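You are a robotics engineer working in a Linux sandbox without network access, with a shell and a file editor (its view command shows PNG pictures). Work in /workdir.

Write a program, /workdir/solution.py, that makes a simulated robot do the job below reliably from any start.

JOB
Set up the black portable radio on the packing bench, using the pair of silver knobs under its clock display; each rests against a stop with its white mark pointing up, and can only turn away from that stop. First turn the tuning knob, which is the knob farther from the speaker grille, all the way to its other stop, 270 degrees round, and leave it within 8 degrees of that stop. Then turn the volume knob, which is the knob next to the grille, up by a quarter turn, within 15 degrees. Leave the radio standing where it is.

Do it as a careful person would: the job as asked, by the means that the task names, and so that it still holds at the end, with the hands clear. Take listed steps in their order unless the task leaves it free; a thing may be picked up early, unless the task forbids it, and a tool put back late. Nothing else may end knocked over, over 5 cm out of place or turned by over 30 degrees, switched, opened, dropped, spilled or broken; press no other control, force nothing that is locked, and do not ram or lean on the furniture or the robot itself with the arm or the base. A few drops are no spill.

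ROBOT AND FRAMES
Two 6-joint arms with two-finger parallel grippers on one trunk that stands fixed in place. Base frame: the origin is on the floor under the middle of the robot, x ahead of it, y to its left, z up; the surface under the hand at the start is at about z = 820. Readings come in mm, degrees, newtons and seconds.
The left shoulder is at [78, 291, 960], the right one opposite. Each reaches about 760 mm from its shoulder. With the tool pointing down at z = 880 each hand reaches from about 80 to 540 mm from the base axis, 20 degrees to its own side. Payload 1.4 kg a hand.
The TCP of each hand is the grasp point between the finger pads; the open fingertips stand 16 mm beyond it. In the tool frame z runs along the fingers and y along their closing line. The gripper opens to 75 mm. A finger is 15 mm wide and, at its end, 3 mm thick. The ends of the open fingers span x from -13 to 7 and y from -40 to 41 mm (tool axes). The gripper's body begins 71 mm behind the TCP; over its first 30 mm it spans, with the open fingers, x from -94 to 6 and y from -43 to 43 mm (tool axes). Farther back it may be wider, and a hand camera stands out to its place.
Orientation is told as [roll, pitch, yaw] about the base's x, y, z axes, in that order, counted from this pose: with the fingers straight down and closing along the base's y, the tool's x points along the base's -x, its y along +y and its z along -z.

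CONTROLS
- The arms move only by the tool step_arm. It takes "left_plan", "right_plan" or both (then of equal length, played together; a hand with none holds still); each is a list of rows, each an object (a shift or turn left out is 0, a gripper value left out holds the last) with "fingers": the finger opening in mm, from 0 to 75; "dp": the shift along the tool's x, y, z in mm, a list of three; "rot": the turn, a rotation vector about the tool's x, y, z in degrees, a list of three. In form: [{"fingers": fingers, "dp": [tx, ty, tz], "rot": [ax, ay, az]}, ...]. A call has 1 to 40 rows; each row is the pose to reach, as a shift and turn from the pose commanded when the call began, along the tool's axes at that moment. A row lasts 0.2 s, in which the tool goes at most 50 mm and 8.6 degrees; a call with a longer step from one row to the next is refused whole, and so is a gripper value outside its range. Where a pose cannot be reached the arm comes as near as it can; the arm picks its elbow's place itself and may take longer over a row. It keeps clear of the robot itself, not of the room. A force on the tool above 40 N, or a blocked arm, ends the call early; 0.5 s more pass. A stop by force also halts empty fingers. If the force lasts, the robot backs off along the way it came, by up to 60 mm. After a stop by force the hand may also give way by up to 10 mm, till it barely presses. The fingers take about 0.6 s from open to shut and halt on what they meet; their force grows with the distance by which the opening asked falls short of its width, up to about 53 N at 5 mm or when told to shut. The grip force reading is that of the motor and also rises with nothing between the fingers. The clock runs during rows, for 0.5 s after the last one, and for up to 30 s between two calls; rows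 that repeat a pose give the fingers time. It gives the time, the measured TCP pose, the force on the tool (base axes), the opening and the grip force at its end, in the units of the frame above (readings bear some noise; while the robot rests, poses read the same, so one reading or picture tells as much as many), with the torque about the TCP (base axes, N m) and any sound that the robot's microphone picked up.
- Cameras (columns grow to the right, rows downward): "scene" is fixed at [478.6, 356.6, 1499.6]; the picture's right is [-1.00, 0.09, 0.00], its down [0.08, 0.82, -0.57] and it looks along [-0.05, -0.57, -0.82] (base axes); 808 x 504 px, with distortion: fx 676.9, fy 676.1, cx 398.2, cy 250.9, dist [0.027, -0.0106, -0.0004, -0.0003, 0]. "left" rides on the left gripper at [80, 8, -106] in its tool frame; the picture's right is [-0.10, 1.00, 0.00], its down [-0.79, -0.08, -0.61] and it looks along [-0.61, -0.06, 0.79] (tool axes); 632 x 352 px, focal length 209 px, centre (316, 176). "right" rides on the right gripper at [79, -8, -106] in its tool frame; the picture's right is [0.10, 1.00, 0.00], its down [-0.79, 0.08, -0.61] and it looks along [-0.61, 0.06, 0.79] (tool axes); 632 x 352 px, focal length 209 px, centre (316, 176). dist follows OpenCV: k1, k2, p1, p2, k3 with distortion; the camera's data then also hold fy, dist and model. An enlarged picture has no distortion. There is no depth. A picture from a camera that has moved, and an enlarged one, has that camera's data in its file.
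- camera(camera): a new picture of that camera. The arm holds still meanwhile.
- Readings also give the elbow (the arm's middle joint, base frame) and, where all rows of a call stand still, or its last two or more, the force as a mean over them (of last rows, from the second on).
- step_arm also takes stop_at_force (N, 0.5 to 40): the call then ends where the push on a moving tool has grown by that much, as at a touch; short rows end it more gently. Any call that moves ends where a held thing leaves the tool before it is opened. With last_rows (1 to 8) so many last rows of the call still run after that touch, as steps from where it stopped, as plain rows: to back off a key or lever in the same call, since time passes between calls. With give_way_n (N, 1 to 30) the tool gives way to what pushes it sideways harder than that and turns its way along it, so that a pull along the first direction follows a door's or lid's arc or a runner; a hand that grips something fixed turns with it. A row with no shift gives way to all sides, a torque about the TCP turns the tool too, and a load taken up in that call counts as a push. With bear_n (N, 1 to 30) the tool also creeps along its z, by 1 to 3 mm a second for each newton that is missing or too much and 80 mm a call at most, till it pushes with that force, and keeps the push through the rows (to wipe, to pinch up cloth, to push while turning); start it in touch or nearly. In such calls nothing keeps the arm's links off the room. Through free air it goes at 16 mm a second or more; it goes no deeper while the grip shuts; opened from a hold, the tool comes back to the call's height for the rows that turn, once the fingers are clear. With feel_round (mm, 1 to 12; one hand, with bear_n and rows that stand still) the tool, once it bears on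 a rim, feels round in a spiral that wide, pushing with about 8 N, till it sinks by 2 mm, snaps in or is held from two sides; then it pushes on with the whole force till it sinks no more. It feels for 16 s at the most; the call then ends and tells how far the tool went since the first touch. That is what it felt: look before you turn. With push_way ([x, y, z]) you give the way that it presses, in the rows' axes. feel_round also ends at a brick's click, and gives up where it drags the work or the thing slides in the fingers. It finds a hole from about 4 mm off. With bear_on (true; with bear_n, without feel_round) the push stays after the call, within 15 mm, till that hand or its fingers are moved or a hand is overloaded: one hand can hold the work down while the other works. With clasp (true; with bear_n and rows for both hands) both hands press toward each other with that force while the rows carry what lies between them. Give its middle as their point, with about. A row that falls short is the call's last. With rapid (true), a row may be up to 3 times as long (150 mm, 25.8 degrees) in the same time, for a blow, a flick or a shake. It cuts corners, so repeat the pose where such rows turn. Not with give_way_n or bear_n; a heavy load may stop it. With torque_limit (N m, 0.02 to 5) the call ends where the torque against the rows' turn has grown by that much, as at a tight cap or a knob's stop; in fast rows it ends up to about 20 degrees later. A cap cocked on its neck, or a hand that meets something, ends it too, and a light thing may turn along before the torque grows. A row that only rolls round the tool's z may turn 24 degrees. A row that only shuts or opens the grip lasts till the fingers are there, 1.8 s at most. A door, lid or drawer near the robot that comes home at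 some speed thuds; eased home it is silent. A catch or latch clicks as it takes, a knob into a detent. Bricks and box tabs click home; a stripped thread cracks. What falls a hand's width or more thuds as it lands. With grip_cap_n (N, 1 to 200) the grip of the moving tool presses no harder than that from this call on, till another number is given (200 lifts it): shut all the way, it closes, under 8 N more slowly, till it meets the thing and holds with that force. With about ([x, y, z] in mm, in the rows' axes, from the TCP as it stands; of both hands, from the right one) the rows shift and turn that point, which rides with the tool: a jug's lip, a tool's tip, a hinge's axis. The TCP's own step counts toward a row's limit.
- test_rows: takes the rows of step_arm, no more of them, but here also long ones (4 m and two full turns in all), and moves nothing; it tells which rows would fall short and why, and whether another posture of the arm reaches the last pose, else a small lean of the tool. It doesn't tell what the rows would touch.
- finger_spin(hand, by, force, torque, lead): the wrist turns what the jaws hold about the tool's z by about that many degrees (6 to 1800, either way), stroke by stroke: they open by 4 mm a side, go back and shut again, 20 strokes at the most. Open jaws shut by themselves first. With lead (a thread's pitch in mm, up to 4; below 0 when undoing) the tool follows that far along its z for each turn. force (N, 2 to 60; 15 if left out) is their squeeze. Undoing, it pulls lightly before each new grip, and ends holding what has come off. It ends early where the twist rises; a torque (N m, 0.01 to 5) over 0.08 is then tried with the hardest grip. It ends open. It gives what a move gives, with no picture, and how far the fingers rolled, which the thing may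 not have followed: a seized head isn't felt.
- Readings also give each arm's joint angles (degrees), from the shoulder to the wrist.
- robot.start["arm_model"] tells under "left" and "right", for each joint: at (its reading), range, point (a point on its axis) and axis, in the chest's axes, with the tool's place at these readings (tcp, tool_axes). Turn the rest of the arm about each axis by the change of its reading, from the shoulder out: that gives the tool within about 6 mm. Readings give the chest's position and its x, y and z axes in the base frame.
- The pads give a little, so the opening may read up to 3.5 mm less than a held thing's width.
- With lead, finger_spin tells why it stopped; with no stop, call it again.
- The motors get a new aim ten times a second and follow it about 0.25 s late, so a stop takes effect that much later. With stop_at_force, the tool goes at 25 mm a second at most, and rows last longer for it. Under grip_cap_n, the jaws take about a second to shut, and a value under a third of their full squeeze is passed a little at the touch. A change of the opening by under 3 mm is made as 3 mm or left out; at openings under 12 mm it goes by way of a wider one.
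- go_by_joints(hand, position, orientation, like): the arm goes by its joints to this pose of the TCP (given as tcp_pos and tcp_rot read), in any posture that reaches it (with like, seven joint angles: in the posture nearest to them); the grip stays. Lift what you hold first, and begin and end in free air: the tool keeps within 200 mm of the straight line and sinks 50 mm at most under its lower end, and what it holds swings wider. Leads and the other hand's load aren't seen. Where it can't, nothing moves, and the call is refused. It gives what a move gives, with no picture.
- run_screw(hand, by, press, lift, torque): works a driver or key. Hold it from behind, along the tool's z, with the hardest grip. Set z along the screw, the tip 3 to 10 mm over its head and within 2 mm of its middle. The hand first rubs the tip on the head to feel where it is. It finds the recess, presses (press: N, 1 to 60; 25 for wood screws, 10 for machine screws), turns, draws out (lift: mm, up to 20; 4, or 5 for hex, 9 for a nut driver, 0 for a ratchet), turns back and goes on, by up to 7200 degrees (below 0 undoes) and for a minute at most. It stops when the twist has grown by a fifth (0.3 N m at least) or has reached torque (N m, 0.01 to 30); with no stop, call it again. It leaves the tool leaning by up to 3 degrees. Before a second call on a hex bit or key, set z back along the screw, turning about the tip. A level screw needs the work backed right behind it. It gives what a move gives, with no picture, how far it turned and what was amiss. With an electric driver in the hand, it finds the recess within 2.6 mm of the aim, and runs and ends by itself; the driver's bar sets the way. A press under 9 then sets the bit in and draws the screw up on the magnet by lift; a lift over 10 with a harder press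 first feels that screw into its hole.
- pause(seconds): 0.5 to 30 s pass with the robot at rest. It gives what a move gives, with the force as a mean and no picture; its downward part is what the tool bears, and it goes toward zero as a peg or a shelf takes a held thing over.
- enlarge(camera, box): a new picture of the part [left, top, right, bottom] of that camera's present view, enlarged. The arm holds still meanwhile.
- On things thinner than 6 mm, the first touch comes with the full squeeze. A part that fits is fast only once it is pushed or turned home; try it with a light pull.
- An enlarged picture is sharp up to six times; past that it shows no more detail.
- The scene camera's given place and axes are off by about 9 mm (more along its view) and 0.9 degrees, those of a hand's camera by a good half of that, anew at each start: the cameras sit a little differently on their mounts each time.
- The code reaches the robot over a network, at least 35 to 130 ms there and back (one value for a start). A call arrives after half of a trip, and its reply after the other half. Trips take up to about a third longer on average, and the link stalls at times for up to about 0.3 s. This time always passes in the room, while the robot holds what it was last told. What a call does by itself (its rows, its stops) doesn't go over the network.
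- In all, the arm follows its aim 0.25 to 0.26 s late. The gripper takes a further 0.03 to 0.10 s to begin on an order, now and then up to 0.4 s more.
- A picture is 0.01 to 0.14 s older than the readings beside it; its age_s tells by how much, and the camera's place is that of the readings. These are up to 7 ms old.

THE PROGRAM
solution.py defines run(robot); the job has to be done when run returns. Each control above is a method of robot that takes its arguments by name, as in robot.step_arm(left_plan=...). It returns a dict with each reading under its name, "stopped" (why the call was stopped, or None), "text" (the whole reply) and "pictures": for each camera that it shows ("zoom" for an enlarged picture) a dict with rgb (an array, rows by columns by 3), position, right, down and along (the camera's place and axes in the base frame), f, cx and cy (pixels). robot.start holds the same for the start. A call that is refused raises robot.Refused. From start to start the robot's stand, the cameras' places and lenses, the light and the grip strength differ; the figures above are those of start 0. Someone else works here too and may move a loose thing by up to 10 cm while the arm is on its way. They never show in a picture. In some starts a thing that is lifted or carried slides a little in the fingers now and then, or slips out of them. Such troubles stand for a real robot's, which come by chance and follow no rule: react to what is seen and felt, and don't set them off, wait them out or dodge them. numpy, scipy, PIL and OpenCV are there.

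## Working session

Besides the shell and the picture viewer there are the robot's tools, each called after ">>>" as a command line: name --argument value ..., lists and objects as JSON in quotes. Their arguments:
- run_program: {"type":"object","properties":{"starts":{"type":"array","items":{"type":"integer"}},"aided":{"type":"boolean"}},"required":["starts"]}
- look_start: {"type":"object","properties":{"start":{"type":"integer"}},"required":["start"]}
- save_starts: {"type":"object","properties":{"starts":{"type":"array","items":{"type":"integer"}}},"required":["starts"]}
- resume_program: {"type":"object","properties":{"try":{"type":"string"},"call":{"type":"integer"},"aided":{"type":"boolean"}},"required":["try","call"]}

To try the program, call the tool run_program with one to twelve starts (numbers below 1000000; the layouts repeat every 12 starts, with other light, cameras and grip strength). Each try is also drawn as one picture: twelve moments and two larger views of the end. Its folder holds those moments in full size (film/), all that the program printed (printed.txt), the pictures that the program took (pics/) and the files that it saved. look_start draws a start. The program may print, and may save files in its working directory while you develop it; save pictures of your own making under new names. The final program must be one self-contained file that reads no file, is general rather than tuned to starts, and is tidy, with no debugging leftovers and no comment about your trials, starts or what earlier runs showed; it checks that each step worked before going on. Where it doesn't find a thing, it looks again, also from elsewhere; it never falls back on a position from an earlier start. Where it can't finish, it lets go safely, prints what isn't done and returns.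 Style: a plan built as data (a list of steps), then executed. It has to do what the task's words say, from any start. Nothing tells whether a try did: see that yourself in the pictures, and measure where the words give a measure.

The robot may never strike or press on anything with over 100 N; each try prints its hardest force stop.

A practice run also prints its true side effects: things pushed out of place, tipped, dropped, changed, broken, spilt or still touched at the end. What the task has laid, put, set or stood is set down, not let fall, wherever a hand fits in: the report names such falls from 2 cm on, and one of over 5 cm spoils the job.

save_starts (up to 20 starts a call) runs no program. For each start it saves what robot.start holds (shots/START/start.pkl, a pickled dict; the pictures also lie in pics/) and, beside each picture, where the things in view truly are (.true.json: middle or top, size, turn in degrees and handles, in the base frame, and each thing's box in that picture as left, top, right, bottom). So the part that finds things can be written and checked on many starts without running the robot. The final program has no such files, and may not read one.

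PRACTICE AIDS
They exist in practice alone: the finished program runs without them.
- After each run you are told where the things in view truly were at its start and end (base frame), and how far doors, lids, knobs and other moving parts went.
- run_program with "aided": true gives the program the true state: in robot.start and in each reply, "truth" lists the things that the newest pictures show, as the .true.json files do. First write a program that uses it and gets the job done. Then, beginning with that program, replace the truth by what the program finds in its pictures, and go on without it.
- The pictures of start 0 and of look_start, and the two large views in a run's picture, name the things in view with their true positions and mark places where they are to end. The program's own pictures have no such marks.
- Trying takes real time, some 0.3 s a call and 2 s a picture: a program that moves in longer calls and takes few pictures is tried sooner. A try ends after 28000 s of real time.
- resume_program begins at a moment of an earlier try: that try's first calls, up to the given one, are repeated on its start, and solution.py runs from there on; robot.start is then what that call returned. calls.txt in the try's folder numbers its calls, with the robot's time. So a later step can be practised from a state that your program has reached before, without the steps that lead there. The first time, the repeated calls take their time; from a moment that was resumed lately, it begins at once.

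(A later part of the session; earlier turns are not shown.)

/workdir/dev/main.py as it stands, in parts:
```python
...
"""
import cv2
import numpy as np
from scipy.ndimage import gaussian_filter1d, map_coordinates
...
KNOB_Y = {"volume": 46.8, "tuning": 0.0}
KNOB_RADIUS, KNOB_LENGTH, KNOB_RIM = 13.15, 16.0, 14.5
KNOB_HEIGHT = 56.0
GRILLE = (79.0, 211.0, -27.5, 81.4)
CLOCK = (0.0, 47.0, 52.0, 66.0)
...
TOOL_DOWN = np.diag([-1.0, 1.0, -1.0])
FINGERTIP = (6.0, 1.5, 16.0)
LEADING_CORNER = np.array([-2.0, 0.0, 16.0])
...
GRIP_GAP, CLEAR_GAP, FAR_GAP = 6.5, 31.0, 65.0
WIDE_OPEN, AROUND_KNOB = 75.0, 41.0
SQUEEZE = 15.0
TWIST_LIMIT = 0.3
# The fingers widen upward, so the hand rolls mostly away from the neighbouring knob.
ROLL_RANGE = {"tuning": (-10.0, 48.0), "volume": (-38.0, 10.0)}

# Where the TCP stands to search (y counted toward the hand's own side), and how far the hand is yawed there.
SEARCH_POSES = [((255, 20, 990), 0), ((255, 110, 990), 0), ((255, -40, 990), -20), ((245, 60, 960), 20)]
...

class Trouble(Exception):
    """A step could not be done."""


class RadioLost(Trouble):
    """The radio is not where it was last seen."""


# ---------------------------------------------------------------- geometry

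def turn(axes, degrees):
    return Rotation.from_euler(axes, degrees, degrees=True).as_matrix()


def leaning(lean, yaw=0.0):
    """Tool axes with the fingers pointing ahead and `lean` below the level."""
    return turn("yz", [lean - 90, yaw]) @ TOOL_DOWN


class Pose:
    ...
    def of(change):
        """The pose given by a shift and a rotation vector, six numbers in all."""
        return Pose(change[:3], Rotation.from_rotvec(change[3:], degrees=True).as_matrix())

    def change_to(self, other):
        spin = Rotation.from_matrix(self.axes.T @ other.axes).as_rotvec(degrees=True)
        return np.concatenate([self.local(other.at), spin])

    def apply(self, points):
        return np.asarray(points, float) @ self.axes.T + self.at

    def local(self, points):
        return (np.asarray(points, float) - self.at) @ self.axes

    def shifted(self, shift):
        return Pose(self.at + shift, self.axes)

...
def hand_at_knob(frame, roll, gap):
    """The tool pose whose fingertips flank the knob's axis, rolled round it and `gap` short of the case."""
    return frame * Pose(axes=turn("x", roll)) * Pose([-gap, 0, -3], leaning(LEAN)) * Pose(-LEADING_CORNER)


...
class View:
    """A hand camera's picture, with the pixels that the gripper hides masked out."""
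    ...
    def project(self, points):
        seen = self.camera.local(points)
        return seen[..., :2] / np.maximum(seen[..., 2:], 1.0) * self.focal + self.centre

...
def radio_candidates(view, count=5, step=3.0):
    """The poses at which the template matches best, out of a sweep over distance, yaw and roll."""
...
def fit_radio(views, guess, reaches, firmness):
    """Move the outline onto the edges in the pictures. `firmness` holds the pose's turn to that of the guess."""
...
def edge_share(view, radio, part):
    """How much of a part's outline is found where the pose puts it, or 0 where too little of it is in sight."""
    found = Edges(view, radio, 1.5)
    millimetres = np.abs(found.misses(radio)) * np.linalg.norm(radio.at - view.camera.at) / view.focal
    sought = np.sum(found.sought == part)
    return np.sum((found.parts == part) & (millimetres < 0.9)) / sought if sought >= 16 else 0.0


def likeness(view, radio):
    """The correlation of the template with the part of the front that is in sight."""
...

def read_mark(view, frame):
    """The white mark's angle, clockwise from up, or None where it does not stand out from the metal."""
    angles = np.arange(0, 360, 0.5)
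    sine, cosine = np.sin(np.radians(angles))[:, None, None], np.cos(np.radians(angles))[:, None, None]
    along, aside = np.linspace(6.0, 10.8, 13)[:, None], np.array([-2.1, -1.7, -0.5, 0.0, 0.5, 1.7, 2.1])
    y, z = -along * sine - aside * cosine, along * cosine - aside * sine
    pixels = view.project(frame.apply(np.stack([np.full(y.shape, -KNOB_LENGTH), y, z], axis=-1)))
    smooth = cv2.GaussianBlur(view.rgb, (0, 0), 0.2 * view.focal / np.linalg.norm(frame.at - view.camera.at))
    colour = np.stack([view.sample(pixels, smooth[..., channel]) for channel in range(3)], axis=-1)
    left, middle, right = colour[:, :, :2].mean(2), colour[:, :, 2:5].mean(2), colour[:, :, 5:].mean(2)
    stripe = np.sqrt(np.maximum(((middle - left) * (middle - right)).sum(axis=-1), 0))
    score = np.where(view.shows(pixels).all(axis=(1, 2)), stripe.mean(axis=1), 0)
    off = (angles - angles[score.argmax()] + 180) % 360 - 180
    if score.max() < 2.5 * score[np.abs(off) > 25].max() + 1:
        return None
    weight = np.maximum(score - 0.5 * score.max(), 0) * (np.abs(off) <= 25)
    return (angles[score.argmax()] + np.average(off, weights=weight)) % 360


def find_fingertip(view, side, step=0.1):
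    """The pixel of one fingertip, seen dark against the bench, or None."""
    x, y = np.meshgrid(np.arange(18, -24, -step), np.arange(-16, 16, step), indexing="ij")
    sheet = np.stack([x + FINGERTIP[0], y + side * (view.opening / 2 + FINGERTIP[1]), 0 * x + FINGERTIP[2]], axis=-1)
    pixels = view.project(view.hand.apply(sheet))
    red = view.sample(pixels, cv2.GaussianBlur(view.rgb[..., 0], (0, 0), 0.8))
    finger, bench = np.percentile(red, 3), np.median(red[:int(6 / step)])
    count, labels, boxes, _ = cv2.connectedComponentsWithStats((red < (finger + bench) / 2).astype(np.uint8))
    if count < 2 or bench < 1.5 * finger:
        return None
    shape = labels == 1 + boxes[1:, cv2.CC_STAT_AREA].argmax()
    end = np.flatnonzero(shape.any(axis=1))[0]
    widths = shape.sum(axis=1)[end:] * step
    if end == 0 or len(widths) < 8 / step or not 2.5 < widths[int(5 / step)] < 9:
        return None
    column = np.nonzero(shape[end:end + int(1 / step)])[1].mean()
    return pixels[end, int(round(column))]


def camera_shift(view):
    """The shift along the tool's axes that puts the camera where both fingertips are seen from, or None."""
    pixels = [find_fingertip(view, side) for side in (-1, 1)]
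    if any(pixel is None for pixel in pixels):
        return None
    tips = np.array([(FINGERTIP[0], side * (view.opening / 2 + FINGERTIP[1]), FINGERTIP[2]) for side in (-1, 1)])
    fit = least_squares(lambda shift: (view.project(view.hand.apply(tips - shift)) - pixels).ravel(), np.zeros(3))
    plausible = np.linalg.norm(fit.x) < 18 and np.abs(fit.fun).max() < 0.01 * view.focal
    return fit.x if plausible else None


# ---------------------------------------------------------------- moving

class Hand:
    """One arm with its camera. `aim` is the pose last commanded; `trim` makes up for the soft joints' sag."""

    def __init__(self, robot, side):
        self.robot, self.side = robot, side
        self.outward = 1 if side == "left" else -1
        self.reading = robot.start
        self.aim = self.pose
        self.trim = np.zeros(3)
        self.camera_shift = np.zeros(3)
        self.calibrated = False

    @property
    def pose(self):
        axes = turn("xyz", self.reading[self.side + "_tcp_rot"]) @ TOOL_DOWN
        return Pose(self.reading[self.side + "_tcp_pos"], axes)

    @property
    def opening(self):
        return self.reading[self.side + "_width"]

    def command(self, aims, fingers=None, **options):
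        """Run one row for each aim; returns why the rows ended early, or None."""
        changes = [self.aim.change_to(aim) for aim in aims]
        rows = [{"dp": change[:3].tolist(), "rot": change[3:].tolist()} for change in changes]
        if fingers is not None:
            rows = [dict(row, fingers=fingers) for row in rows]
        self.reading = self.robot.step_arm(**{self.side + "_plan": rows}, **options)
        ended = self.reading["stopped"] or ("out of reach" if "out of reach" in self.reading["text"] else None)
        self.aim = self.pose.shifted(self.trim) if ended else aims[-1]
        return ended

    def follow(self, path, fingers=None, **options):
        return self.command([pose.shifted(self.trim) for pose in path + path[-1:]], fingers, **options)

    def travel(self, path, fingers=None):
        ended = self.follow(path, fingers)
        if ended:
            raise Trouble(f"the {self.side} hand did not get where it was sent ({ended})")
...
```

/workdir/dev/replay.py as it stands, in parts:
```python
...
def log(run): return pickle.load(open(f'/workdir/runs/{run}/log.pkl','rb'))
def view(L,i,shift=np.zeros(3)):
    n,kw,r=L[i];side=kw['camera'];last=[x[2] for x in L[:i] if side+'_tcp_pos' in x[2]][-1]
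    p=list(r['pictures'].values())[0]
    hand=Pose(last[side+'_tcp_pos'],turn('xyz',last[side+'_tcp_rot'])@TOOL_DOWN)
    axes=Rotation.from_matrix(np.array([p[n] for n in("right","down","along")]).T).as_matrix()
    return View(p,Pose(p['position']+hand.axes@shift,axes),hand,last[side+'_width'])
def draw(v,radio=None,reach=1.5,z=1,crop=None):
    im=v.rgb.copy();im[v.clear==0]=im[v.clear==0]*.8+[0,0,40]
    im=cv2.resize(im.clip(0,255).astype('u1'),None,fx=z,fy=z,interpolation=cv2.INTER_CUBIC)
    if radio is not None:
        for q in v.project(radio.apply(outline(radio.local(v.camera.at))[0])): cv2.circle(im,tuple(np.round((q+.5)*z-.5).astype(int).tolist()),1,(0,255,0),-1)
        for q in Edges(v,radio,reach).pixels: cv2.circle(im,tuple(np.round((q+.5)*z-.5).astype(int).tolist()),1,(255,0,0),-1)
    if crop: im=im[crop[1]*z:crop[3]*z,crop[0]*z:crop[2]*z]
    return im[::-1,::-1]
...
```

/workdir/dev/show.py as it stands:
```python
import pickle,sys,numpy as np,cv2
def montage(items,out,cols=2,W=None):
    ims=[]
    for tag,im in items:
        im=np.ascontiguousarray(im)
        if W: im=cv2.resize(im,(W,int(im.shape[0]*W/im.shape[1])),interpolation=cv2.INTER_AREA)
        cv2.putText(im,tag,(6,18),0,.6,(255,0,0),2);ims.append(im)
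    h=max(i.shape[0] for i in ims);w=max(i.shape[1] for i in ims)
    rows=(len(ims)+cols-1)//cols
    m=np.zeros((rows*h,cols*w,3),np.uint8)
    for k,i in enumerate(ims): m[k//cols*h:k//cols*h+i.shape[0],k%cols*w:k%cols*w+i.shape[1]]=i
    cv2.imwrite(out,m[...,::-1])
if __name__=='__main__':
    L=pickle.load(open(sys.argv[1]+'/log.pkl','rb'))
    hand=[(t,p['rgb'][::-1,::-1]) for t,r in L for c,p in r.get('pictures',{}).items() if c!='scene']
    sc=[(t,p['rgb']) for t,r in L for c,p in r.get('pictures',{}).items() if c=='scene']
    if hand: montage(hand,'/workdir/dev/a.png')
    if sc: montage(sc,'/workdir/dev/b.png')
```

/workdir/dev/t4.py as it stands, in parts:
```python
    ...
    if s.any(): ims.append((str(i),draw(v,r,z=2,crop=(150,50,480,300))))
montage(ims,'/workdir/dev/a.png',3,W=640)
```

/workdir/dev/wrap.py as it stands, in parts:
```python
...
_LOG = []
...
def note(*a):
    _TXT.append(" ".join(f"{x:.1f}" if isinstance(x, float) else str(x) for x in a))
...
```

```bash
cd /workdir; cp dev/main.py dev/main_v1.py; python3 - <<'E'
s=open('dev/main.py').read()
head,rest=s.split('# ---------------------------------------------------------------- moving\n')
head=head.replace('''import cv2
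import numpy''','''import itertools
from collections import namedtuple

import cv2
import numpy''')
head=head.replace('''KNOB_RADIUS, KNOB_LENGTH, KNOB_RIM = 13.15, 16.0, 14.5
KNOB_HEIGHT = 56.0
''','''KNOB_RADIUS, KNOB_RIM, KNOB_FACE = 13.15, 14.5, 16.5
''').replace('-KNOB_LENGTH','-KNOB_FACE')
a=head.index('# Where the TCP stands to search'); b=head.index('class Trouble')
head=head[:a]+'''# Places of the TCP in the base frame, with y counted toward the hand's own side. A search pose also has a yaw.
PARKED, READY = (290, 330, 1010), (250, 80, 1010)
SEARCH_POSES = [((255, 20, 990), 0), ((255, 110, 990), 0), ((255, -40, 990), -20), ((245, 60, 960), 20)]
LEFT_HAND_FROM = 45.0

# Places of the TCP in a knob's frame, each with a lean: to see the fingertips against the bench, and to read a mark.
CALIBRATION_POSES = [((-135, 20, 60), 78), ((-135, -60, 60), 72), ((-120, 80, 60), 82), ((-110, -130, 60), 65)]
INSPECTION_POSES = [((-105, 0, 62), 48), ((-90, -15, 40), 40), ((-100, 20, 80), 55), ((-110, -25, 70), 50)]

# A knob is turned toward `aim` and is set once its mark reads from `least` to `most`, all counted from its rest.
Setting = namedtuple("Setting", "knob aim least most")


'''+head[b:]
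head=head.replace('''class RadioLost(Trouble):
    """The radio is not where it was last seen."""


''','')
head=head.replace('''def read_mark(view, frame):''','''def search_radio(view):
    """The radio's pose, sought over the whole picture, or None."""
    for guess in radio_candidates(view):
        radio = fit_radio([view], guess, (10, 6, 3, 1.5), 0.05)
        if likeness(view, radio) > 0.6 and all(edge_share(view, radio, part) > 0.6 for part in (*KNOB_Y, "grille")):
            return radio
    return None


def track_radio(view, last, knob):
    """The radio's pose, sought at and then round its last one, or None."""
    def guesses():
        yield last
        shifts = itertools.product((-15, 0, 15), range(-20, 21, 4), range(-20, 21, 4))
        yield from sorted((last * Pose(shift) for shift in shifts), key=lambda pose: -likeness(view, pose))[:4]

    for guess in guesses():
        radio = fit_radio([view], guess, (9, 5, 3, 1.5), 1.0)
        if likeness(view, radio) > 0.35 and min(edge_share(view, radio, part) for part in (knob, "grille")) > 0.45:
            return radio
    return None


def read_mark(view, frame):''')
head=head.replace('np.arange(18, -24, -step), np.arange(-16, 16, step)','np.arange(26, -30, -step), np.arange(-22, 22, step)').replace('np.linalg.norm(fit.x) < 18','np.linalg.norm(fit.x) < 25')
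new='''# ---------------------------------------------------------------- moving

class Hand:
    """One arm with its camera. `aim` is the pose last commanded; `trim` makes up for the soft joints' sag."""

    def __init__(self, robot, side):
        self.robot, self.side = robot, side
        self.outward = 1 if side == "left" else -1
        self.reading = robot.start
        self.aim = self.pose
        self.trim = np.zeros(3)
        self.camera_shift = np.zeros(3)
        self.calibrated = False

    @property
    def pose(self):
        axes = turn("xyz", self.reading[self.side + "_tcp_rot"]) @ TOOL_DOWN
        return Pose(self.reading[self.side + "_tcp_pos"], axes)

    @property
    def opening(self):
        return self.reading[self.side + "_width"]

    def on_own_side(self, place, axes=TOOL_DOWN):
        return Pose(np.multiply(place, [1, self.outward, 1]), axes)

    def command(self, aims, fingers=None, **options):
        """Run one row for each aim; returns why the rows ended early, or None."""
        changes = [self.aim.change_to(aim) for aim in aims]
        rows = [{"dp": change[:3].tolist(), "rot": change[3:].tolist()} for change in changes]
        if fingers is not None:
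            rows = [dict(row, fingers=fingers) for row in rows]
        self.reading = self.robot.step_arm(**{self.side + "_plan": rows}, **options)
        ended = self.reading["stopped"] or ("out of reach" if "out of reach" in self.reading["text"] else None)
        self.aim = self.pose if ended else aims[-1]
        return ended

    def follow(self, path, fingers=None, mm=30.0, degrees=6.0, **options):
        """Go through the poses in rows of at most that length; returns why the hand stopped early, or None."""
        aims = [self.aim]
        for pose in path:
            start = aims[-1]
            change = start.change_to(pose.shifted(self.trim))
            count = int(max(np.linalg.norm(change[:3]) / mm, np.linalg.norm(change[3:]) / degrees)) + 1
            aims += [start * Pose.of(change * (row + 1) / count) for row in range(count)]
        aims = aims[1:] + aims[-1:]
        for first in range(0, len(aims), 40):
            ended = self.command(aims[first:first + 40], fingers, **options)
            if ended:
                return ended
        return None

    def move(self, *path, **options):
        """Go through poses in free air."""
        ended = self.follow(path, **options)
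        if ended:
            raise Trouble(f"the {self.side} hand did not get where it was sent ({ended})")

    def settle(self, goal, within):
        """Go to a pose slowly and trim the aim until the readings agree."""
        for _ in range(4):
            self.move(goal, mm=7.0, degrees=3.0)
            miss = goal.at - self.pose.at
            if np.linalg.norm(miss) < within:
                return
            self.trim = np.clip(self.trim + 0.7 * miss, -9, 9)
        if np.linalg.norm(miss) > within + 2.5:
            raise Trouble(f"the {self.side} hand stays {np.linalg.norm(miss):.0f} mm off its place at the knob")

    def set_fingers(self, opening, **options):
        self.command([self.aim] * 2, opening, **options)

    def look(self, box=None):
        if box is None:
            picture = self.robot.camera(camera=self.side)["pictures"][self.side]
        else:
            picture = self.robot.enlarge(camera=self.side, box=box)["pictures"]["zoom"]
        axes = Rotation.from_matrix(np.array([picture[name] for name in ("right", "down", "along")]).T).as_matrix()
        camera = Pose(picture["position"] + self.pose.axes @ self.camera_shift, axes)
        return View(picture, camera, self.pose, self.opening)

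    def look_closely(self, wide, point, span):
        """An enlarged picture round a point of the wide view, `span` mm high."""
        height, width = wide.grey.shape
        half = min(span / 2 * wide.focal / np.linalg.norm(point - wide.camera.at), height / 2 - 1)
        half = np.array([half * width / height, half])
        middle = np.clip(wide.project(point), half, [width, height] - half)
        return self.look([int(edge) for edge in (*(middle - half), *(middle + half))])


# ---------------------------------------------------------------- the job

class Job:
    """`sense` is 1 for a knob taken to turn clockwise from its rest; `effort` scales squeeze and twist."""

    def __init__(self, robot):
        self.hands = {side: Hand(robot, side) for side in ("left", "right")}
        self.hand = self.hands["right"]
        self.radio = None
        self.sense = dict.fromkeys(KNOB_Y, 1)
        self.effort = 1.0

    def frame(self, knob):
        return self.radio * Pose([0, KNOB_Y[knob], 0])

    def use_hand(self, side):
        """Park the other hand out of the way and make this one ready."""
        idle = self.hands["left" if side == "right" else "right"]
        idle.move(idle.on_own_side(PARKED), fingers=WIDE_OPEN)
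        self.hand = self.hands[side]
        self.hand.move(self.hand.on_own_side(READY), fingers=WIDE_OPEN)

    def search(self):
        hand = self.hand
        for place, yaw in SEARCH_POSES:
            hand.follow([hand.on_own_side(place, leaning(22, yaw * hand.outward))], WIDE_OPEN)
            radio = search_radio(hand.look())
            if radio is not None:
                self.radio = radio
                return
        raise Trouble("the radio was not found")

    def calibrate_camera(self):
        """Find where the camera sits on the hand, from where it sees the fingertips."""
        hand = self.hand
        for place, lean in CALIBRATION_POSES:
            hand.follow([self.radio * Pose(place, leaning(lean))], WIDE_OPEN)
            between_tips = hand.pose.apply([FINGERTIP[0], 0, FINGERTIP[2]])
            shift = camera_shift(hand.look_closely(hand.look(), between_tips, 80))
            if shift is not None:
                hand.camera_shift, hand.calibrated = shift, True
                return
        raise Trouble("the fingertips were not seen")

    def locate_radio(self):
        """Find the radio with the hand that reaches it best."""
        self.search()
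        side = "left" if self.radio.at[1] > LEFT_HAND_FROM else "right"
        if side != self.hand.side:
            self.use_hand(side)
            self.search()
        if not self.hand.calibrated:
            self.calibrate_camera()
            self.search()

    def observe(self, knob):
        """Look again and update the radio's pose; returns how far the mark is from the knob's rest, or None."""
        wide = self.hand.look()
        radio = track_radio(wide, self.radio, knob)
        if radio is None:
            raise Trouble("the radio is not where it was last seen")
        close = self.hand.look_closely(wide, radio.apply([-KNOB_RIM, KNOB_Y[knob], 0]), 48)
        self.radio = fit_radio([wide, close], radio, (2, 1), 2.0)
        mark = read_mark(close, self.frame(knob))
        return None if mark is None else (mark * self.sense[knob] + 45) % 360 - 45

    def inspect(self, knob):
        """Read a knob's mark from above, where the white shows best, until two views agree."""
        angles = []
        for place, lean in INSPECTION_POSES:
            self.hand.move(self.frame(knob) * Pose(place, leaning(lean)), fingers=WIDE_OPEN)
            angle = self.observe(knob)
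            if angle is None:
                continue
            for other in angles:
                if abs(angle - other) < 5:
                    return (angle + other) / 2
            angles.append(angle)
        raise Trouble(f"the {knob} knob's mark could not be read")

    def arc(self, knob, start, end, gap, drift=np.zeros(3)):
        """Poses round the knob's axis, from one roll to another, that take up `drift` on the way."""
        shares = np.linspace(0, 1, int(abs(end - start) / 5.5) + 2)[1:]
        return [hand_at_knob(self.frame(knob), start + (end - start) * share, gap).shifted(drift * share)
                for share in shares]

    def let_go(self, gap=FAR_GAP):
        """Where the fingertips are nearer to the case than `gap`, open them and draw straight back."""
        if self.radio is None:
            return
        hand = self.hand
        way = gap + self.radio.local(hand.pose.apply(LEADING_CORNER))[0]
        if way > 0:
            if hand.opening < AROUND_KNOB - 5:
                hand.set_fingers(AROUND_KNOB)
            hand.move(hand.aim.shifted(-hand.trim - way * self.radio.axes[:, 0]), mm=10.0)

    def stroke(self, knob, start, end):
        """From a look at the end roll: swing back, grip, roll to the end again and let go.

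        The arm's readings err differently at the two rolls, so the knob seems to drift between the two looks, and the
        roll follows that drift. Returns how far the hand rolled with the knob and whether it was stopped.
        """
        hand = self.hand
        seen_at_end = self.frame(knob).at
        hand.move(*self.arc(knob, end, start, CLEAR_GAP))
        self.observe(knob)
        drift = seen_at_end - self.frame(knob).at
        if np.linalg.norm(drift) > 14:
            raise Trouble("the radio has moved")
        hand.settle(hand_at_knob(self.frame(knob), start, CLEAR_GAP - 6), 4.0)
        hand.settle(hand_at_knob(self.frame(knob), start, GRIP_GAP), 1.8)
        hand.set_fingers(0, grip_cap_n=SQUEEZE * self.effort)
        if abs(hand.opening - 2 * KNOB_RADIUS) > 5:
            raise Trouble(f"the {knob} knob is not between the fingers")
        gripped = hand.pose
        stopped = hand.follow(self.arc(knob, start, end, GRIP_GAP, drift), degrees=3.0,
                              torque_limit=TWIST_LIMIT * self.effort)
        rolled = Rotation.from_matrix(hand.pose.axes @ gripped.axes.T).as_rotvec(degrees=True) @ self.radio.axes[:, 0]
        self.let_go(CLEAR_GAP)
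        return abs(rolled), stopped

    def turn_knob(self, setting, angle):
        """Turn a knob from `angle` in even strokes, until it seems set, meets a stop or does not follow."""
        knob = setting.knob
        low, high = ROLL_RANGE[knob]
        onward = np.sign(setting.aim - angle)
        clockwise = onward * self.sense[knob]
        end = high if clockwise > 0 else low
        for gap, mm in ((FAR_GAP, 30.0), (CLEAR_GAP, 12.0)):
            self.hand.move(hand_at_knob(self.frame(knob), end, gap), fingers=AROUND_KNOB, mm=mm)
            self.observe(knob)
        while (setting.aim - angle) * onward > 0 and not setting.least <= angle <= setting.most:
            left = abs(setting.aim - angle)
            size = left / np.ceil(left / (high - low - LOST_MOTION))
            rolled, stopped = self.stroke(knob, end - clockwise * (size + LOST_MOTION), end)
            seen = self.observe(knob)
            gained = rolled if seen is None else (seen - angle) * onward
            if stopped or gained < size / 2:
                break
            angle += onward * gained
        self.let_go()

    def set_knob(self, setting):
        """Turn a knob until its mark is seen within the setting."""
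        angle = self.inspect(setting.knob)
        for rounds_left in range(6, -1, -1):
            if setting.least <= angle <= setting.most:
                print(f"The {setting.knob} knob stands at {angle:.0f} degrees.")
                return
            if rounds_left:
                self.turn_knob(setting, angle)
                before, angle = angle, self.inspect(setting.knob)
                if abs(angle - before) < 3:
                    self.effort = min(self.effort + 0.2, 1.8)
                    if abs(angle) < 6:
                        self.sense[setting.knob] *= -1
        raise Trouble(f"the {setting.knob} knob stays at {angle:.0f} degrees")

    def withdraw(self):
        self.let_go()
        self.hand.move(self.hand.on_own_side(READY, leaning(60)), fingers=WIDE_OPEN)


PLAN = [
    ("make room for the working hand", Job.use_hand, ["right"]),
    ("find the radio", Job.locate_radio, []),
    ("turn the tuning knob to its other stop", Job.set_knob, [Setting("tuning", 280, 267, 290)]),
    ("turn the volume knob up a quarter turn", Job.set_knob, [Setting("volume", 90, 84, 96)]),
    ("check that the tuning knob is still at its stop", Job.set_knob, [Setting("tuning", 280, 264, 290)]),
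    ("take the hand clear", Job.withdraw, []),
]


def run(robot):
    job = Job(robot)
    setbacks = (Trouble, robot.Refused)
    for index, (name, action, arguments) in enumerate(PLAN):
        for attempt in range(ATTEMPTS):
            try:
                if attempt and action is Job.set_knob:
                    job.let_go()
                    job.locate_radio()
                action(job, *arguments)
                break
            except setbacks as setback:
                print(f"Could not {name}: {setback}.")
        else:
            try:
                job.withdraw()
            except setbacks as setback:
                print(f"Could not take the hand clear: {setback}.")
            print("Not done: " + "; ".join(step[0] for step in PLAN[index:]) + ".")
            return
    print("The radio is set up.")
'''
head=head.replace('''TWIST_LIMIT = 0.3
''','''TWIST_LIMIT = 0.3
LOST_MOTION = 1.5
ATTEMPTS = 4
''')
open('dev/main.py','w').write(head+new)
E
cat >> dev/wrap.py <<'E'
_observe = Job.observe
def _obs(self, knob):
    try:
        a = _observe(self, knob)
    except Trouble:
        note("LOST", knob); raise
    _LOG[-1][2]["_obs"] = dict(knob=knob, at=self.radio.at, axes=self.radio.axes, shift=self.hand.camera_shift, angle=a)
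    note("track", knob, self.radio.at, Rotation.from_matrix(self.radio.axes).as_euler("xyz", degrees=True), "mark", a)
    return a
Job.observe = _obs
_settle = Hand.settle
def _set(self, goal, within):
    try: _settle(self, goal, within)
    finally: note("  miss", goal.at - self.pose.at, "trim", self.trim)
Hand.settle = _set
_cs = camera_shift
def camera_shift(v):
    s = _cs(v); note("shift", s); return s
_sr = search_radio
def search_radio(v):
    s = _sr(v); note("search", None if s is None else s.at); return s
_print = print
def print(*a):
    note("PRINT", *a); _print(*a)
E
cat dev/main.py dev/wrap.py > solution.py; python3 -c "import solution"
```

```text
(no output)
```

>>> run_program --starts '[2,3,4,7,9,11]' --aided true

```text
start 2: the program ran to its end; ended at 181 s after 152 calls; force stops 0; side effects: none; picture: runs/008_start2/film.png
truly, at the start (base frame, mm): radio tuning knob middle [501.0, -49.0, 876.0], turned to 0.0 degrees (shut 0.0, open 270.0); radio volume knob middle [501.0, -2.0, 876.0], turned to 0.0 degrees (shut 0.0, open 270.0); radio middle [552.0, 50.0, 916.0], turned -90.0 degrees; tagging gun trigger middle [481.0, -416.0, 835.0], slid to -0.0 (shut 0.0, open 14.0); tagging gun middle [523.0, -420.0, 835.0], turned -70.0 degrees
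truly, at the end (base frame, mm): radio tuning knob middle [501.0, -48.0, 876.0], turned to 270.0 degrees (shut 0.0, open 270.0); radio volume knob middle [501.0, -1.0, 876.0], turned to 0.0 degrees (shut 0.0, open 270.0); radio middle [552.0, 51.0, 916.0], turned -90.0 degrees; tagging gun middle [523.0, -420.0, 835.0], turned -70.0 degrees; tagging gun trigger middle [481.0, -416.0, 835.0], slid to -0.0 (shut 0.0, open 14.0)
truly, parts that move: radio tuning knob turns from 0 (shut) to 270 (open) degrees: 0 at the start, 0 to 270 on the way, 270 at the end; radio volume knob turns from 0 (shut) to 270 (open) degrees: 0 at the start, 0 to 0 on the way, 0 at the end; tagging gun trigger slides from 0 (shut) to 14 (open) mm: -0 at the start, -0 to -0 on the way, -0 at the end
The tuning knob stands at 268 degrees.
Could not turn the volume knob up a quarter turn: the radio is not where it was last seen.
Could not turn the volume knob up a quarter turn: the radio is not where it was last seen.
Could not turn the volume knob up a quarter turn: the radio is not where it was last seen.
Could not turn the volume knob up a quarter turn: the radio is not where it was last seen.
Not done: turn the volume knob up a quarter turn; check that the tuning knob is still at its stop; take the hand clear.

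start 3: the program ran to its end; ended at 193 s after 157 calls; force stops 0; side effects: none; picture: runs/008_start3/film.png
truly, at the start (base frame, mm): radio tuning knob middle [451.0, -49.0, 876.0], turned to 0.0 degrees (shut 0.0, open 270.0); radio volume knob middle [451.0, -2.0, 876.0], turned to 0.0 degrees (shut 0.0, open 270.0); radio middle [502.0, 50.0, 916.0], turned -90.0 degrees; tagging gun middle [472.0, -420.0, 835.0], turned -70.0 degrees; tagging gun trigger middle [430.0, -416.0, 835.0], slid to -0.0 (shut 0.0, open 14.0); belt buckle middle [670.0, 50.0, 824.0], turned -69.0 degrees; belt buckle middle [670.0, -10.0, 824.0], turned -62.0 degrees
truly, at the end (base frame, mm): radio tuning knob middle [450.0, -48.0, 876.0], turned to 270.0 degrees (shut 0.0, open 270.0); radio volume knob middle [451.0, -1.0, 876.0], turned to 89.3 degrees (shut 0.0, open 270.0); radio middle [502.0, 51.0, 916.0], turned -90.0 degrees; tagging gun middle [472.0, -420.0, 835.0], turned -70.0 degrees; tagging gun trigger middle [430.0, -416.0, 835.0], slid to -0.0 (shut 0.0, open 14.0); belt pack middle [670.0, 310.0, 831.0], turned -85.0 degrees; belt buckle middle [670.0, -70.0, 824.0], turned -55.0 degrees
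truly, parts that move: radio tuning knob turns from 0 (shut) to 270 (open) degrees: 0 at the start, 0 to 270 on the way, 270 at the end; radio volume knob turns from 0 (shut) to 270 (open) degrees: 0 at the start, 0 to 89.3 on the way, 89.3 at the end; tagging gun trigger slides from 0 (shut) to 14 (open) mm: -0 at the start, -0 to -0 on the way, -0 at the end
The tuning knob stands at 269 degrees.
The volume knob stands at 91 degrees.
The tuning knob stands at 269 degrees.
The radio is set up.

start 4: the program ran to its end; ended at 176 s after 136 calls; force stops 0; side effects: none; picture: runs/008_start4/film.png
truly, at the start (base frame, mm): radio tuning knob middle [451.0, 1.0, 876.0], turned to 0.0 degrees (shut 0.0, open 270.0); radio volume knob middle [451.0, 48.0, 876.0], turned to 0.0 degrees (shut 0.0, open 270.0); radio middle [502.0, 100.0, 916.0], turned -90.0 degrees; tagging gun middle [472.0, -370.0, 835.0], turned -70.0 degrees; tagging gun trigger middle [430.0, -366.0, 835.0], slid to -0.0 (shut 0.0, open 14.0); belt buckle middle [670.0, -20.0, 824.0], turned -55.0 degrees; belt buckle middle [670.0, 40.0, 824.0], turned -62.0 degrees
truly, at the end (base frame, mm): radio tuning knob middle [450.0, 2.0, 876.0], turned to 270.0 degrees (shut 0.0, open 270.0); radio volume knob middle [451.0, 48.0, 876.0], turned to 89.9 degrees (shut 0.0, open 270.0); radio middle [502.0, 100.0, 916.0], turned -90.0 degrees; tagging gun middle [472.0, -370.0, 835.0], turned -70.0 degrees; tagging gun trigger middle [430.0, -366.0, 835.0], slid to -0.0 (shut 0.0, open 14.0); belt pack middle [670.0, 360.0, 831.0], turned -85.0 degrees
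truly, parts that move: radio tuning knob turns from 0 (shut) to 270 (open) degrees: 0 at the start, 0 to 270 on the way, 270 at the end; radio volume knob turns from 0 (shut) to 270 (open) degrees: 0 at the start, 0 to 89.9 on the way, 89.9 at the end; tagging gun trigger slides from 0 (shut) to 14 (open) mm: -0 at the start, -0 to -0 on the way, -0 at the end
The tuning knob stands at 268 degrees.
The volume knob stands at 92 degrees.
The tuning knob stands at 269 degrees.
The radio is set up.

start 7: the program ran to its end; ended at 173 s after 133 calls; force stops 0; side effects: none; picture: runs/008_start7/film.png
truly, at the start (base frame, mm): radio tuning knob middle [451.0, -49.0, 876.0], turned to 0.0 degrees (shut 0.0, open 270.0); radio volume knob middle [451.0, -2.0, 876.0], turned to 0.0 degrees (shut 0.0, open 270.0); radio middle [502.0, 50.0, 916.0], turned -90.0 degrees; tagging gun middle [473.0, -420.0, 835.0], turned -70.0 degrees; tagging gun trigger middle [431.0, -416.0, 835.0], slid to -0.0 (shut 0.0, open 14.0); belt buckle middle [670.0, -70.0, 824.0], turned -55.0 degrees; belt buckle middle [670.0, 50.0, 824.0], turned -69.0 degrees; belt buckle middle [670.0, -10.0, 824.0], turned -62.0 degrees
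truly, at the end (base frame, mm): radio tuning knob middle [451.0, -48.0, 876.0], turned to 270.0 degrees (shut 0.0, open 270.0); radio volume knob middle [451.0, -1.0, 876.0], turned to 89.9 degrees (shut 0.0, open 270.0); radio middle [502.0, 50.0, 916.0], turned -90.0 degrees; tagging gun middle [473.0, -420.0, 835.0], turned -70.0 degrees; tagging gun trigger middle [431.0, -416.0, 835.0], slid to -0.0 (shut 0.0, open 14.0); belt pack middle [670.0, 310.0, 831.0], turned -85.0 degrees; belt pack middle [670.0, 490.0, 831.0], turned -94.0 degrees
truly, parts that move: radio tuning knob turns from 0 (shut) to 270 (open) degrees: 0 at the start, 0 to 270 on the way, 270 at the end; radio volume knob turns from 0 (shut) to 270 (open) degrees: 0 at the start, 0 to 89.9 on the way, 89.9 at the end; tagging gun trigger slides from 0 (shut) to 14 (open) mm: -0 at the start, -0 to -0 on the way, -0 at the end
The tuning knob stands at 268 degrees.
The volume knob stands at 92 degrees.
The tuning knob stands at 268 degrees.
The radio is set up.

start 9: the program ran to its end; ended at 56 s after 59 calls; force stops 0; side effects: none; picture: runs/008_start9/film.png
truly, at the start (base frame, mm): radio tuning knob middle [401.0, -49.0, 876.0], turned to 0.0 degrees (shut 0.0, open 270.0); radio volume knob middle [401.0, -2.0, 876.0], turned to 0.0 degrees (shut 0.0, open 270.0); radio middle [452.0, 50.0, 916.0], turned -90.0 degrees; tagging gun middle [423.0, -420.0, 835.0], turned -70.0 degrees; tagging gun trigger middle [381.0, -416.0, 835.0], slid to -0.0 (shut 0.0, open 14.0); belt buckle middle [620.0, -70.0, 824.0], turned -55.0 degrees; belt buckle middle [620.0, -10.0, 824.0], turned -62.0 degrees; belt buckle middle [620.0, 50.0, 824.0], turned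 -69.0 degrees; belt buckle middle [680.0, -70.0, 824.0], turned -76.0 degrees; belt buckle middle [680.0, -10.0, 824.0], turned -83.0 degrees; belt buckle middle [680.0, 50.0, 824.0], turned -90.0 degrees
truly, at the end (base frame, mm): radio tuning knob middle [401.0, -49.0, 876.0], turned to 0.0 degrees (shut 0.0, open 270.0); radio volume knob middle [401.0, -2.0, 876.0], turned to 0.0 degrees (shut 0.0, open 270.0); radio middle [452.0, 50.0, 916.0], turned -90.0 degrees; belt pack middle [620.0, 310.0, 831.0], turned -85.0 degrees; tagging gun middle [423.0, -420.0, 835.0], turned -70.0 degrees; tagging gun trigger middle [381.0, -416.0, 835.0], slid to -0.0 (shut 0.0, open 14.0); belt pack middle [620.0, 490.0, 831.0], turned -94.0 degrees; belt buckle middle [620.0, -70.0, 824.0], turned -55.0 degrees; belt buckle middle [620.0, -10.0, 824.0], turned -62.0 degrees; belt buckle middle [620.0, 50.0, 824.0], turned -69.0 degrees
truly, parts that move: radio tuning knob turns from 0 (shut) to 270 (open) degrees: 0 at the start, 0 to 0 on the way, 0 at the end; radio volume knob turns from 0 (shut) to 270 (open) degrees: 0 at the start, 0 to 0 on the way, 0 at the end; tagging gun trigger slides from 0 (shut) to 14 (open) mm: -0 at the start, -0 to -0 on the way, -0 at the end
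Could not find the radio: the fingertips were not seen.
Could not find the radio: the fingertips were not seen.
Could not find the radio: the fingertips were not seen.
Could not find the radio: the fingertips were not seen.
Not done: find the radio; turn the tuning knob to its other stop; turn the volume knob up a quarter turn; check that the tuning knob is still at its stop; take the hand clear.

start 11: the program ran to its end; ended at 172 s after 134 calls; force stops 0; side effects: none; picture: runs/008_start11/film.png
truly, at the start (base frame, mm): radio tuning knob middle [451.0, -49.0, 876.0], turned to 0.0 degrees (shut 0.0, open 270.0); radio volume knob middle [451.0, -2.0, 876.0], turned to 0.0 degrees (shut 0.0, open 270.0); radio middle [502.0, 50.0, 916.0], turned -90.0 degrees; tagging gun middle [473.0, -420.0, 835.0], turned -70.0 degrees; tagging gun trigger middle [431.0, -416.0, 835.0], slid to -0.0 (shut 0.0, open 14.0); belt buckle middle [670.0, -70.0, 824.0], turned -55.0 degrees; belt buckle middle [670.0, -10.0, 824.0], turned -62.0 degrees; belt buckle middle [670.0, 50.0, 824.0], turned -69.0 degrees
truly, at the end (base frame, mm): radio tuning knob middle [451.0, -48.0, 876.0], turned to 270.0 degrees (shut 0.0, open 270.0); radio volume knob middle [451.0, -1.0, 876.0], turned to 89.5 degrees (shut 0.0, open 270.0); radio middle [502.0, 51.0, 916.0], turned -90.0 degrees; tagging gun middle [473.0, -420.0, 835.0], turned -70.0 degrees; tagging gun trigger middle [431.0, -416.0, 835.0], slid to -0.0 (shut 0.0, open 14.0); belt pack middle [670.0, 310.0, 831.0], turned -85.0 degrees; belt buckle middle [670.0, -70.0, 824.0], turned -55.0 degrees; belt pack middle [670.0, 490.0, 831.0], turned -94.0 degrees
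truly, parts that move: radio tuning knob turns from 0 (shut) to 270 (open) degrees: 0 at the start, 0 to 270 on the way, 270 at the end; radio volume knob turns from 0 (shut) to 270 (open) degrees: 0 at the start, 0 to 89.5 on the way, 89.5 at the end; tagging gun trigger slides from 0 (shut) to 14 (open) mm: -0 at the start, -0 to -0 on the way, -0 at the end
The tuning knob stands at 268 degrees.
The volume knob stands at 92 degrees.
The tuning knob stands at 268 degrees.
The radio is set up.
```

```bash
cd /workdir; grep -n -B6 -m1 LOST runs/008_start2/notes.txt | cut -c1-200; grep -E "shift|search" runs/008_start*/notes.txt | cut -c1-100| head -40; cat > dev/t6.py <<'E'
from replay import *
L=log('008_start2')
obs=[i for i,e in enumerate(L) if '_obs' in e[2]]
ims=[]
for i,e in enumerate(L):
    if e[0]=='camera' and L[i+1][0]!='enlarge' and i>70:
        o=L[[j for j in obs if j<i][-1]][2]['_obs']
        v=view(L,i,o['shift']); last=Pose(o['at'],o['axes'])
        r=fit_radio([v],last,(9,5,3,1.5),1.0)
        print(i,r.at,[round(edge_share(v,r,p),2) for p in('tuning','volume','grille')],likeness(v,r))
        if len(ims)<1: ims.append((str(i),draw(v,r,z=2,crop=(150,50,480,300))))
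L=log('008_start9')
for i,e in enumerate(L[:20]):
    if e[0]=='enlarge': ims.append((str(i),view(L,i).rgb.astype('u1')[::-1,::-1]))
montage(ims,'/workdir/dev/a.png',3,W=640)
E
cd dev; python3 t6.py
```

```text
107-track volume [511.2 -43.  876.2] [0.6 0.8 1.1] mark -0.5
108-#95 t126.1 r n4  p [463.8, 2.0, 879.7] F [-2.9, -2.4, 1.5] T [0.05, -0.02, -0.06] w 41.9 0.1    || [552.0, 51.0, 916.0] -90.0 0 270.0 0.0
109-#96 cam  || [552.0, 51.0, 916.0] -90.0 0 270.0 0.0
110-track volume [513.3 -46.1 876.7] [0.9 0.5 0.8] mark -0.4
111-#98 t129.0 r n10  p [468.3, 0.7, 878.7] F [-1.7, -4.3, 1.4] T [0.03, 0.02, 0.03] w 41.9 0.0    || [552.0, 51.0, 916.0] -90.0 0 270.0 0.0
112-#99 cam  || [552.0, 51.0, 916.0] -90.0 0 270.0 0.0
113:LOST volume
runs/008_start11/notes.txt:search [452.1 -46.6 866.2]
runs/008_start11/notes.txt:shift [-0.   3.7 -1.9]
runs/008_start11/notes.txt:search [450.5 -42.6 867.4]
runs/008_start2/notes.txt:search [494.5 -38.7 860.4]
runs/008_start2/notes.txt:shift [-12.8  -3.7   5.1]
runs/008_start2/notes.txt:search [503.1 -42.9 871. ]
runs/008_start2/notes.txt:search [504.1 -42.8 870.7]
runs/008_start2/notes.txt:search [504.8 -42.2 870.8]
runs/008_start2/notes.txt:search [503.9 -42.1 870.9]
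runs/008_start3/notes.txt:search [441.7 -28.9 882.9]
runs/008_start3/notes.txt:shift [-3.  -3.7  4. ]
runs/008_start3/notes.txt:search [446.6 -32.4 884.9]
runs/008_start4/notes.txt:search [449.6  -0.8 869.8]
runs/008_start4/notes.txt:shift [-5.5  0.3  6.9]
runs/008_start4/notes.txt:search [458.9  -0.5 872.3]
runs/008_start7/notes.txt:search [449.4 -45.3 863.4]
runs/008_start7/notes.txt:shift [-3.2 -1.8  3.3]
runs/008_start7/notes.txt:search [453.5 -47.6 865.2]
runs/008_start9/notes.txt:search [417.2 -40.8 896.2]
runs/008_start9/notes.txt:shift None
runs/008_start9/notes.txt:shift None
runs/008_start9/notes.txt:shift None
runs/008_start9/notes.txt:shift None
runs/008_start9/notes.txt:search [417.3 -40.7 896.5]
runs/008_start9/notes.txt:shift None
runs/008_start9/notes.txt:shift None
runs/008_start9/notes.txt:shift None
runs/008_start9/notes.txt:shift None
runs/008_start9/notes.txt:search [417.4 -40.8 896.6]
runs/008_start9/notes.txt:shift None
runs/008_start9/notes.txt:shift None
runs/008_start9/notes.txt:shift None
runs/008_start9/notes.txt:shift None
runs/008_start9/notes.txt:search [417.5 -40.6 896.4]
runs/008_start9/notes.txt:shift None
runs/008_start9/notes.txt:shift None
runs/008_start9/notes.txt:shift None
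runs/008_start9/notes.txt:shift None
99 [509.5  -43.88 876.36] [np.float64(0.95), np.float64(0.96), 0.0] 0.5979614181980224
102 [505.44 -42.73 870.43] [np.float64(0.88), np.float64(0.87), np.float64(1.0)] 0.8451930454777179
116 [509.61 -43.86 876.31] [np.float64(0.95), np.float64(0.92), 0.0] 0.5943906616582959
119 [505.72 -42.18 870.63] [np.float64(0.88), np.float64(0.88), np.float64(1.0)] 0.8430900335557807
133 [509.99 -43.73 876.28] [np.float64(0.9), np.float64(0.94), 0.0] 0.5978854790237925
136 [505.01 -42.01 870.65] [np.float64(0.94), np.float64(0.97), np.float64(1.0)] 0.8405016485425834
150 [509.9  -43.77 876.21] [np.float64(0.93), np.float64(0.9), 0.0] 0.5976103979813238
```

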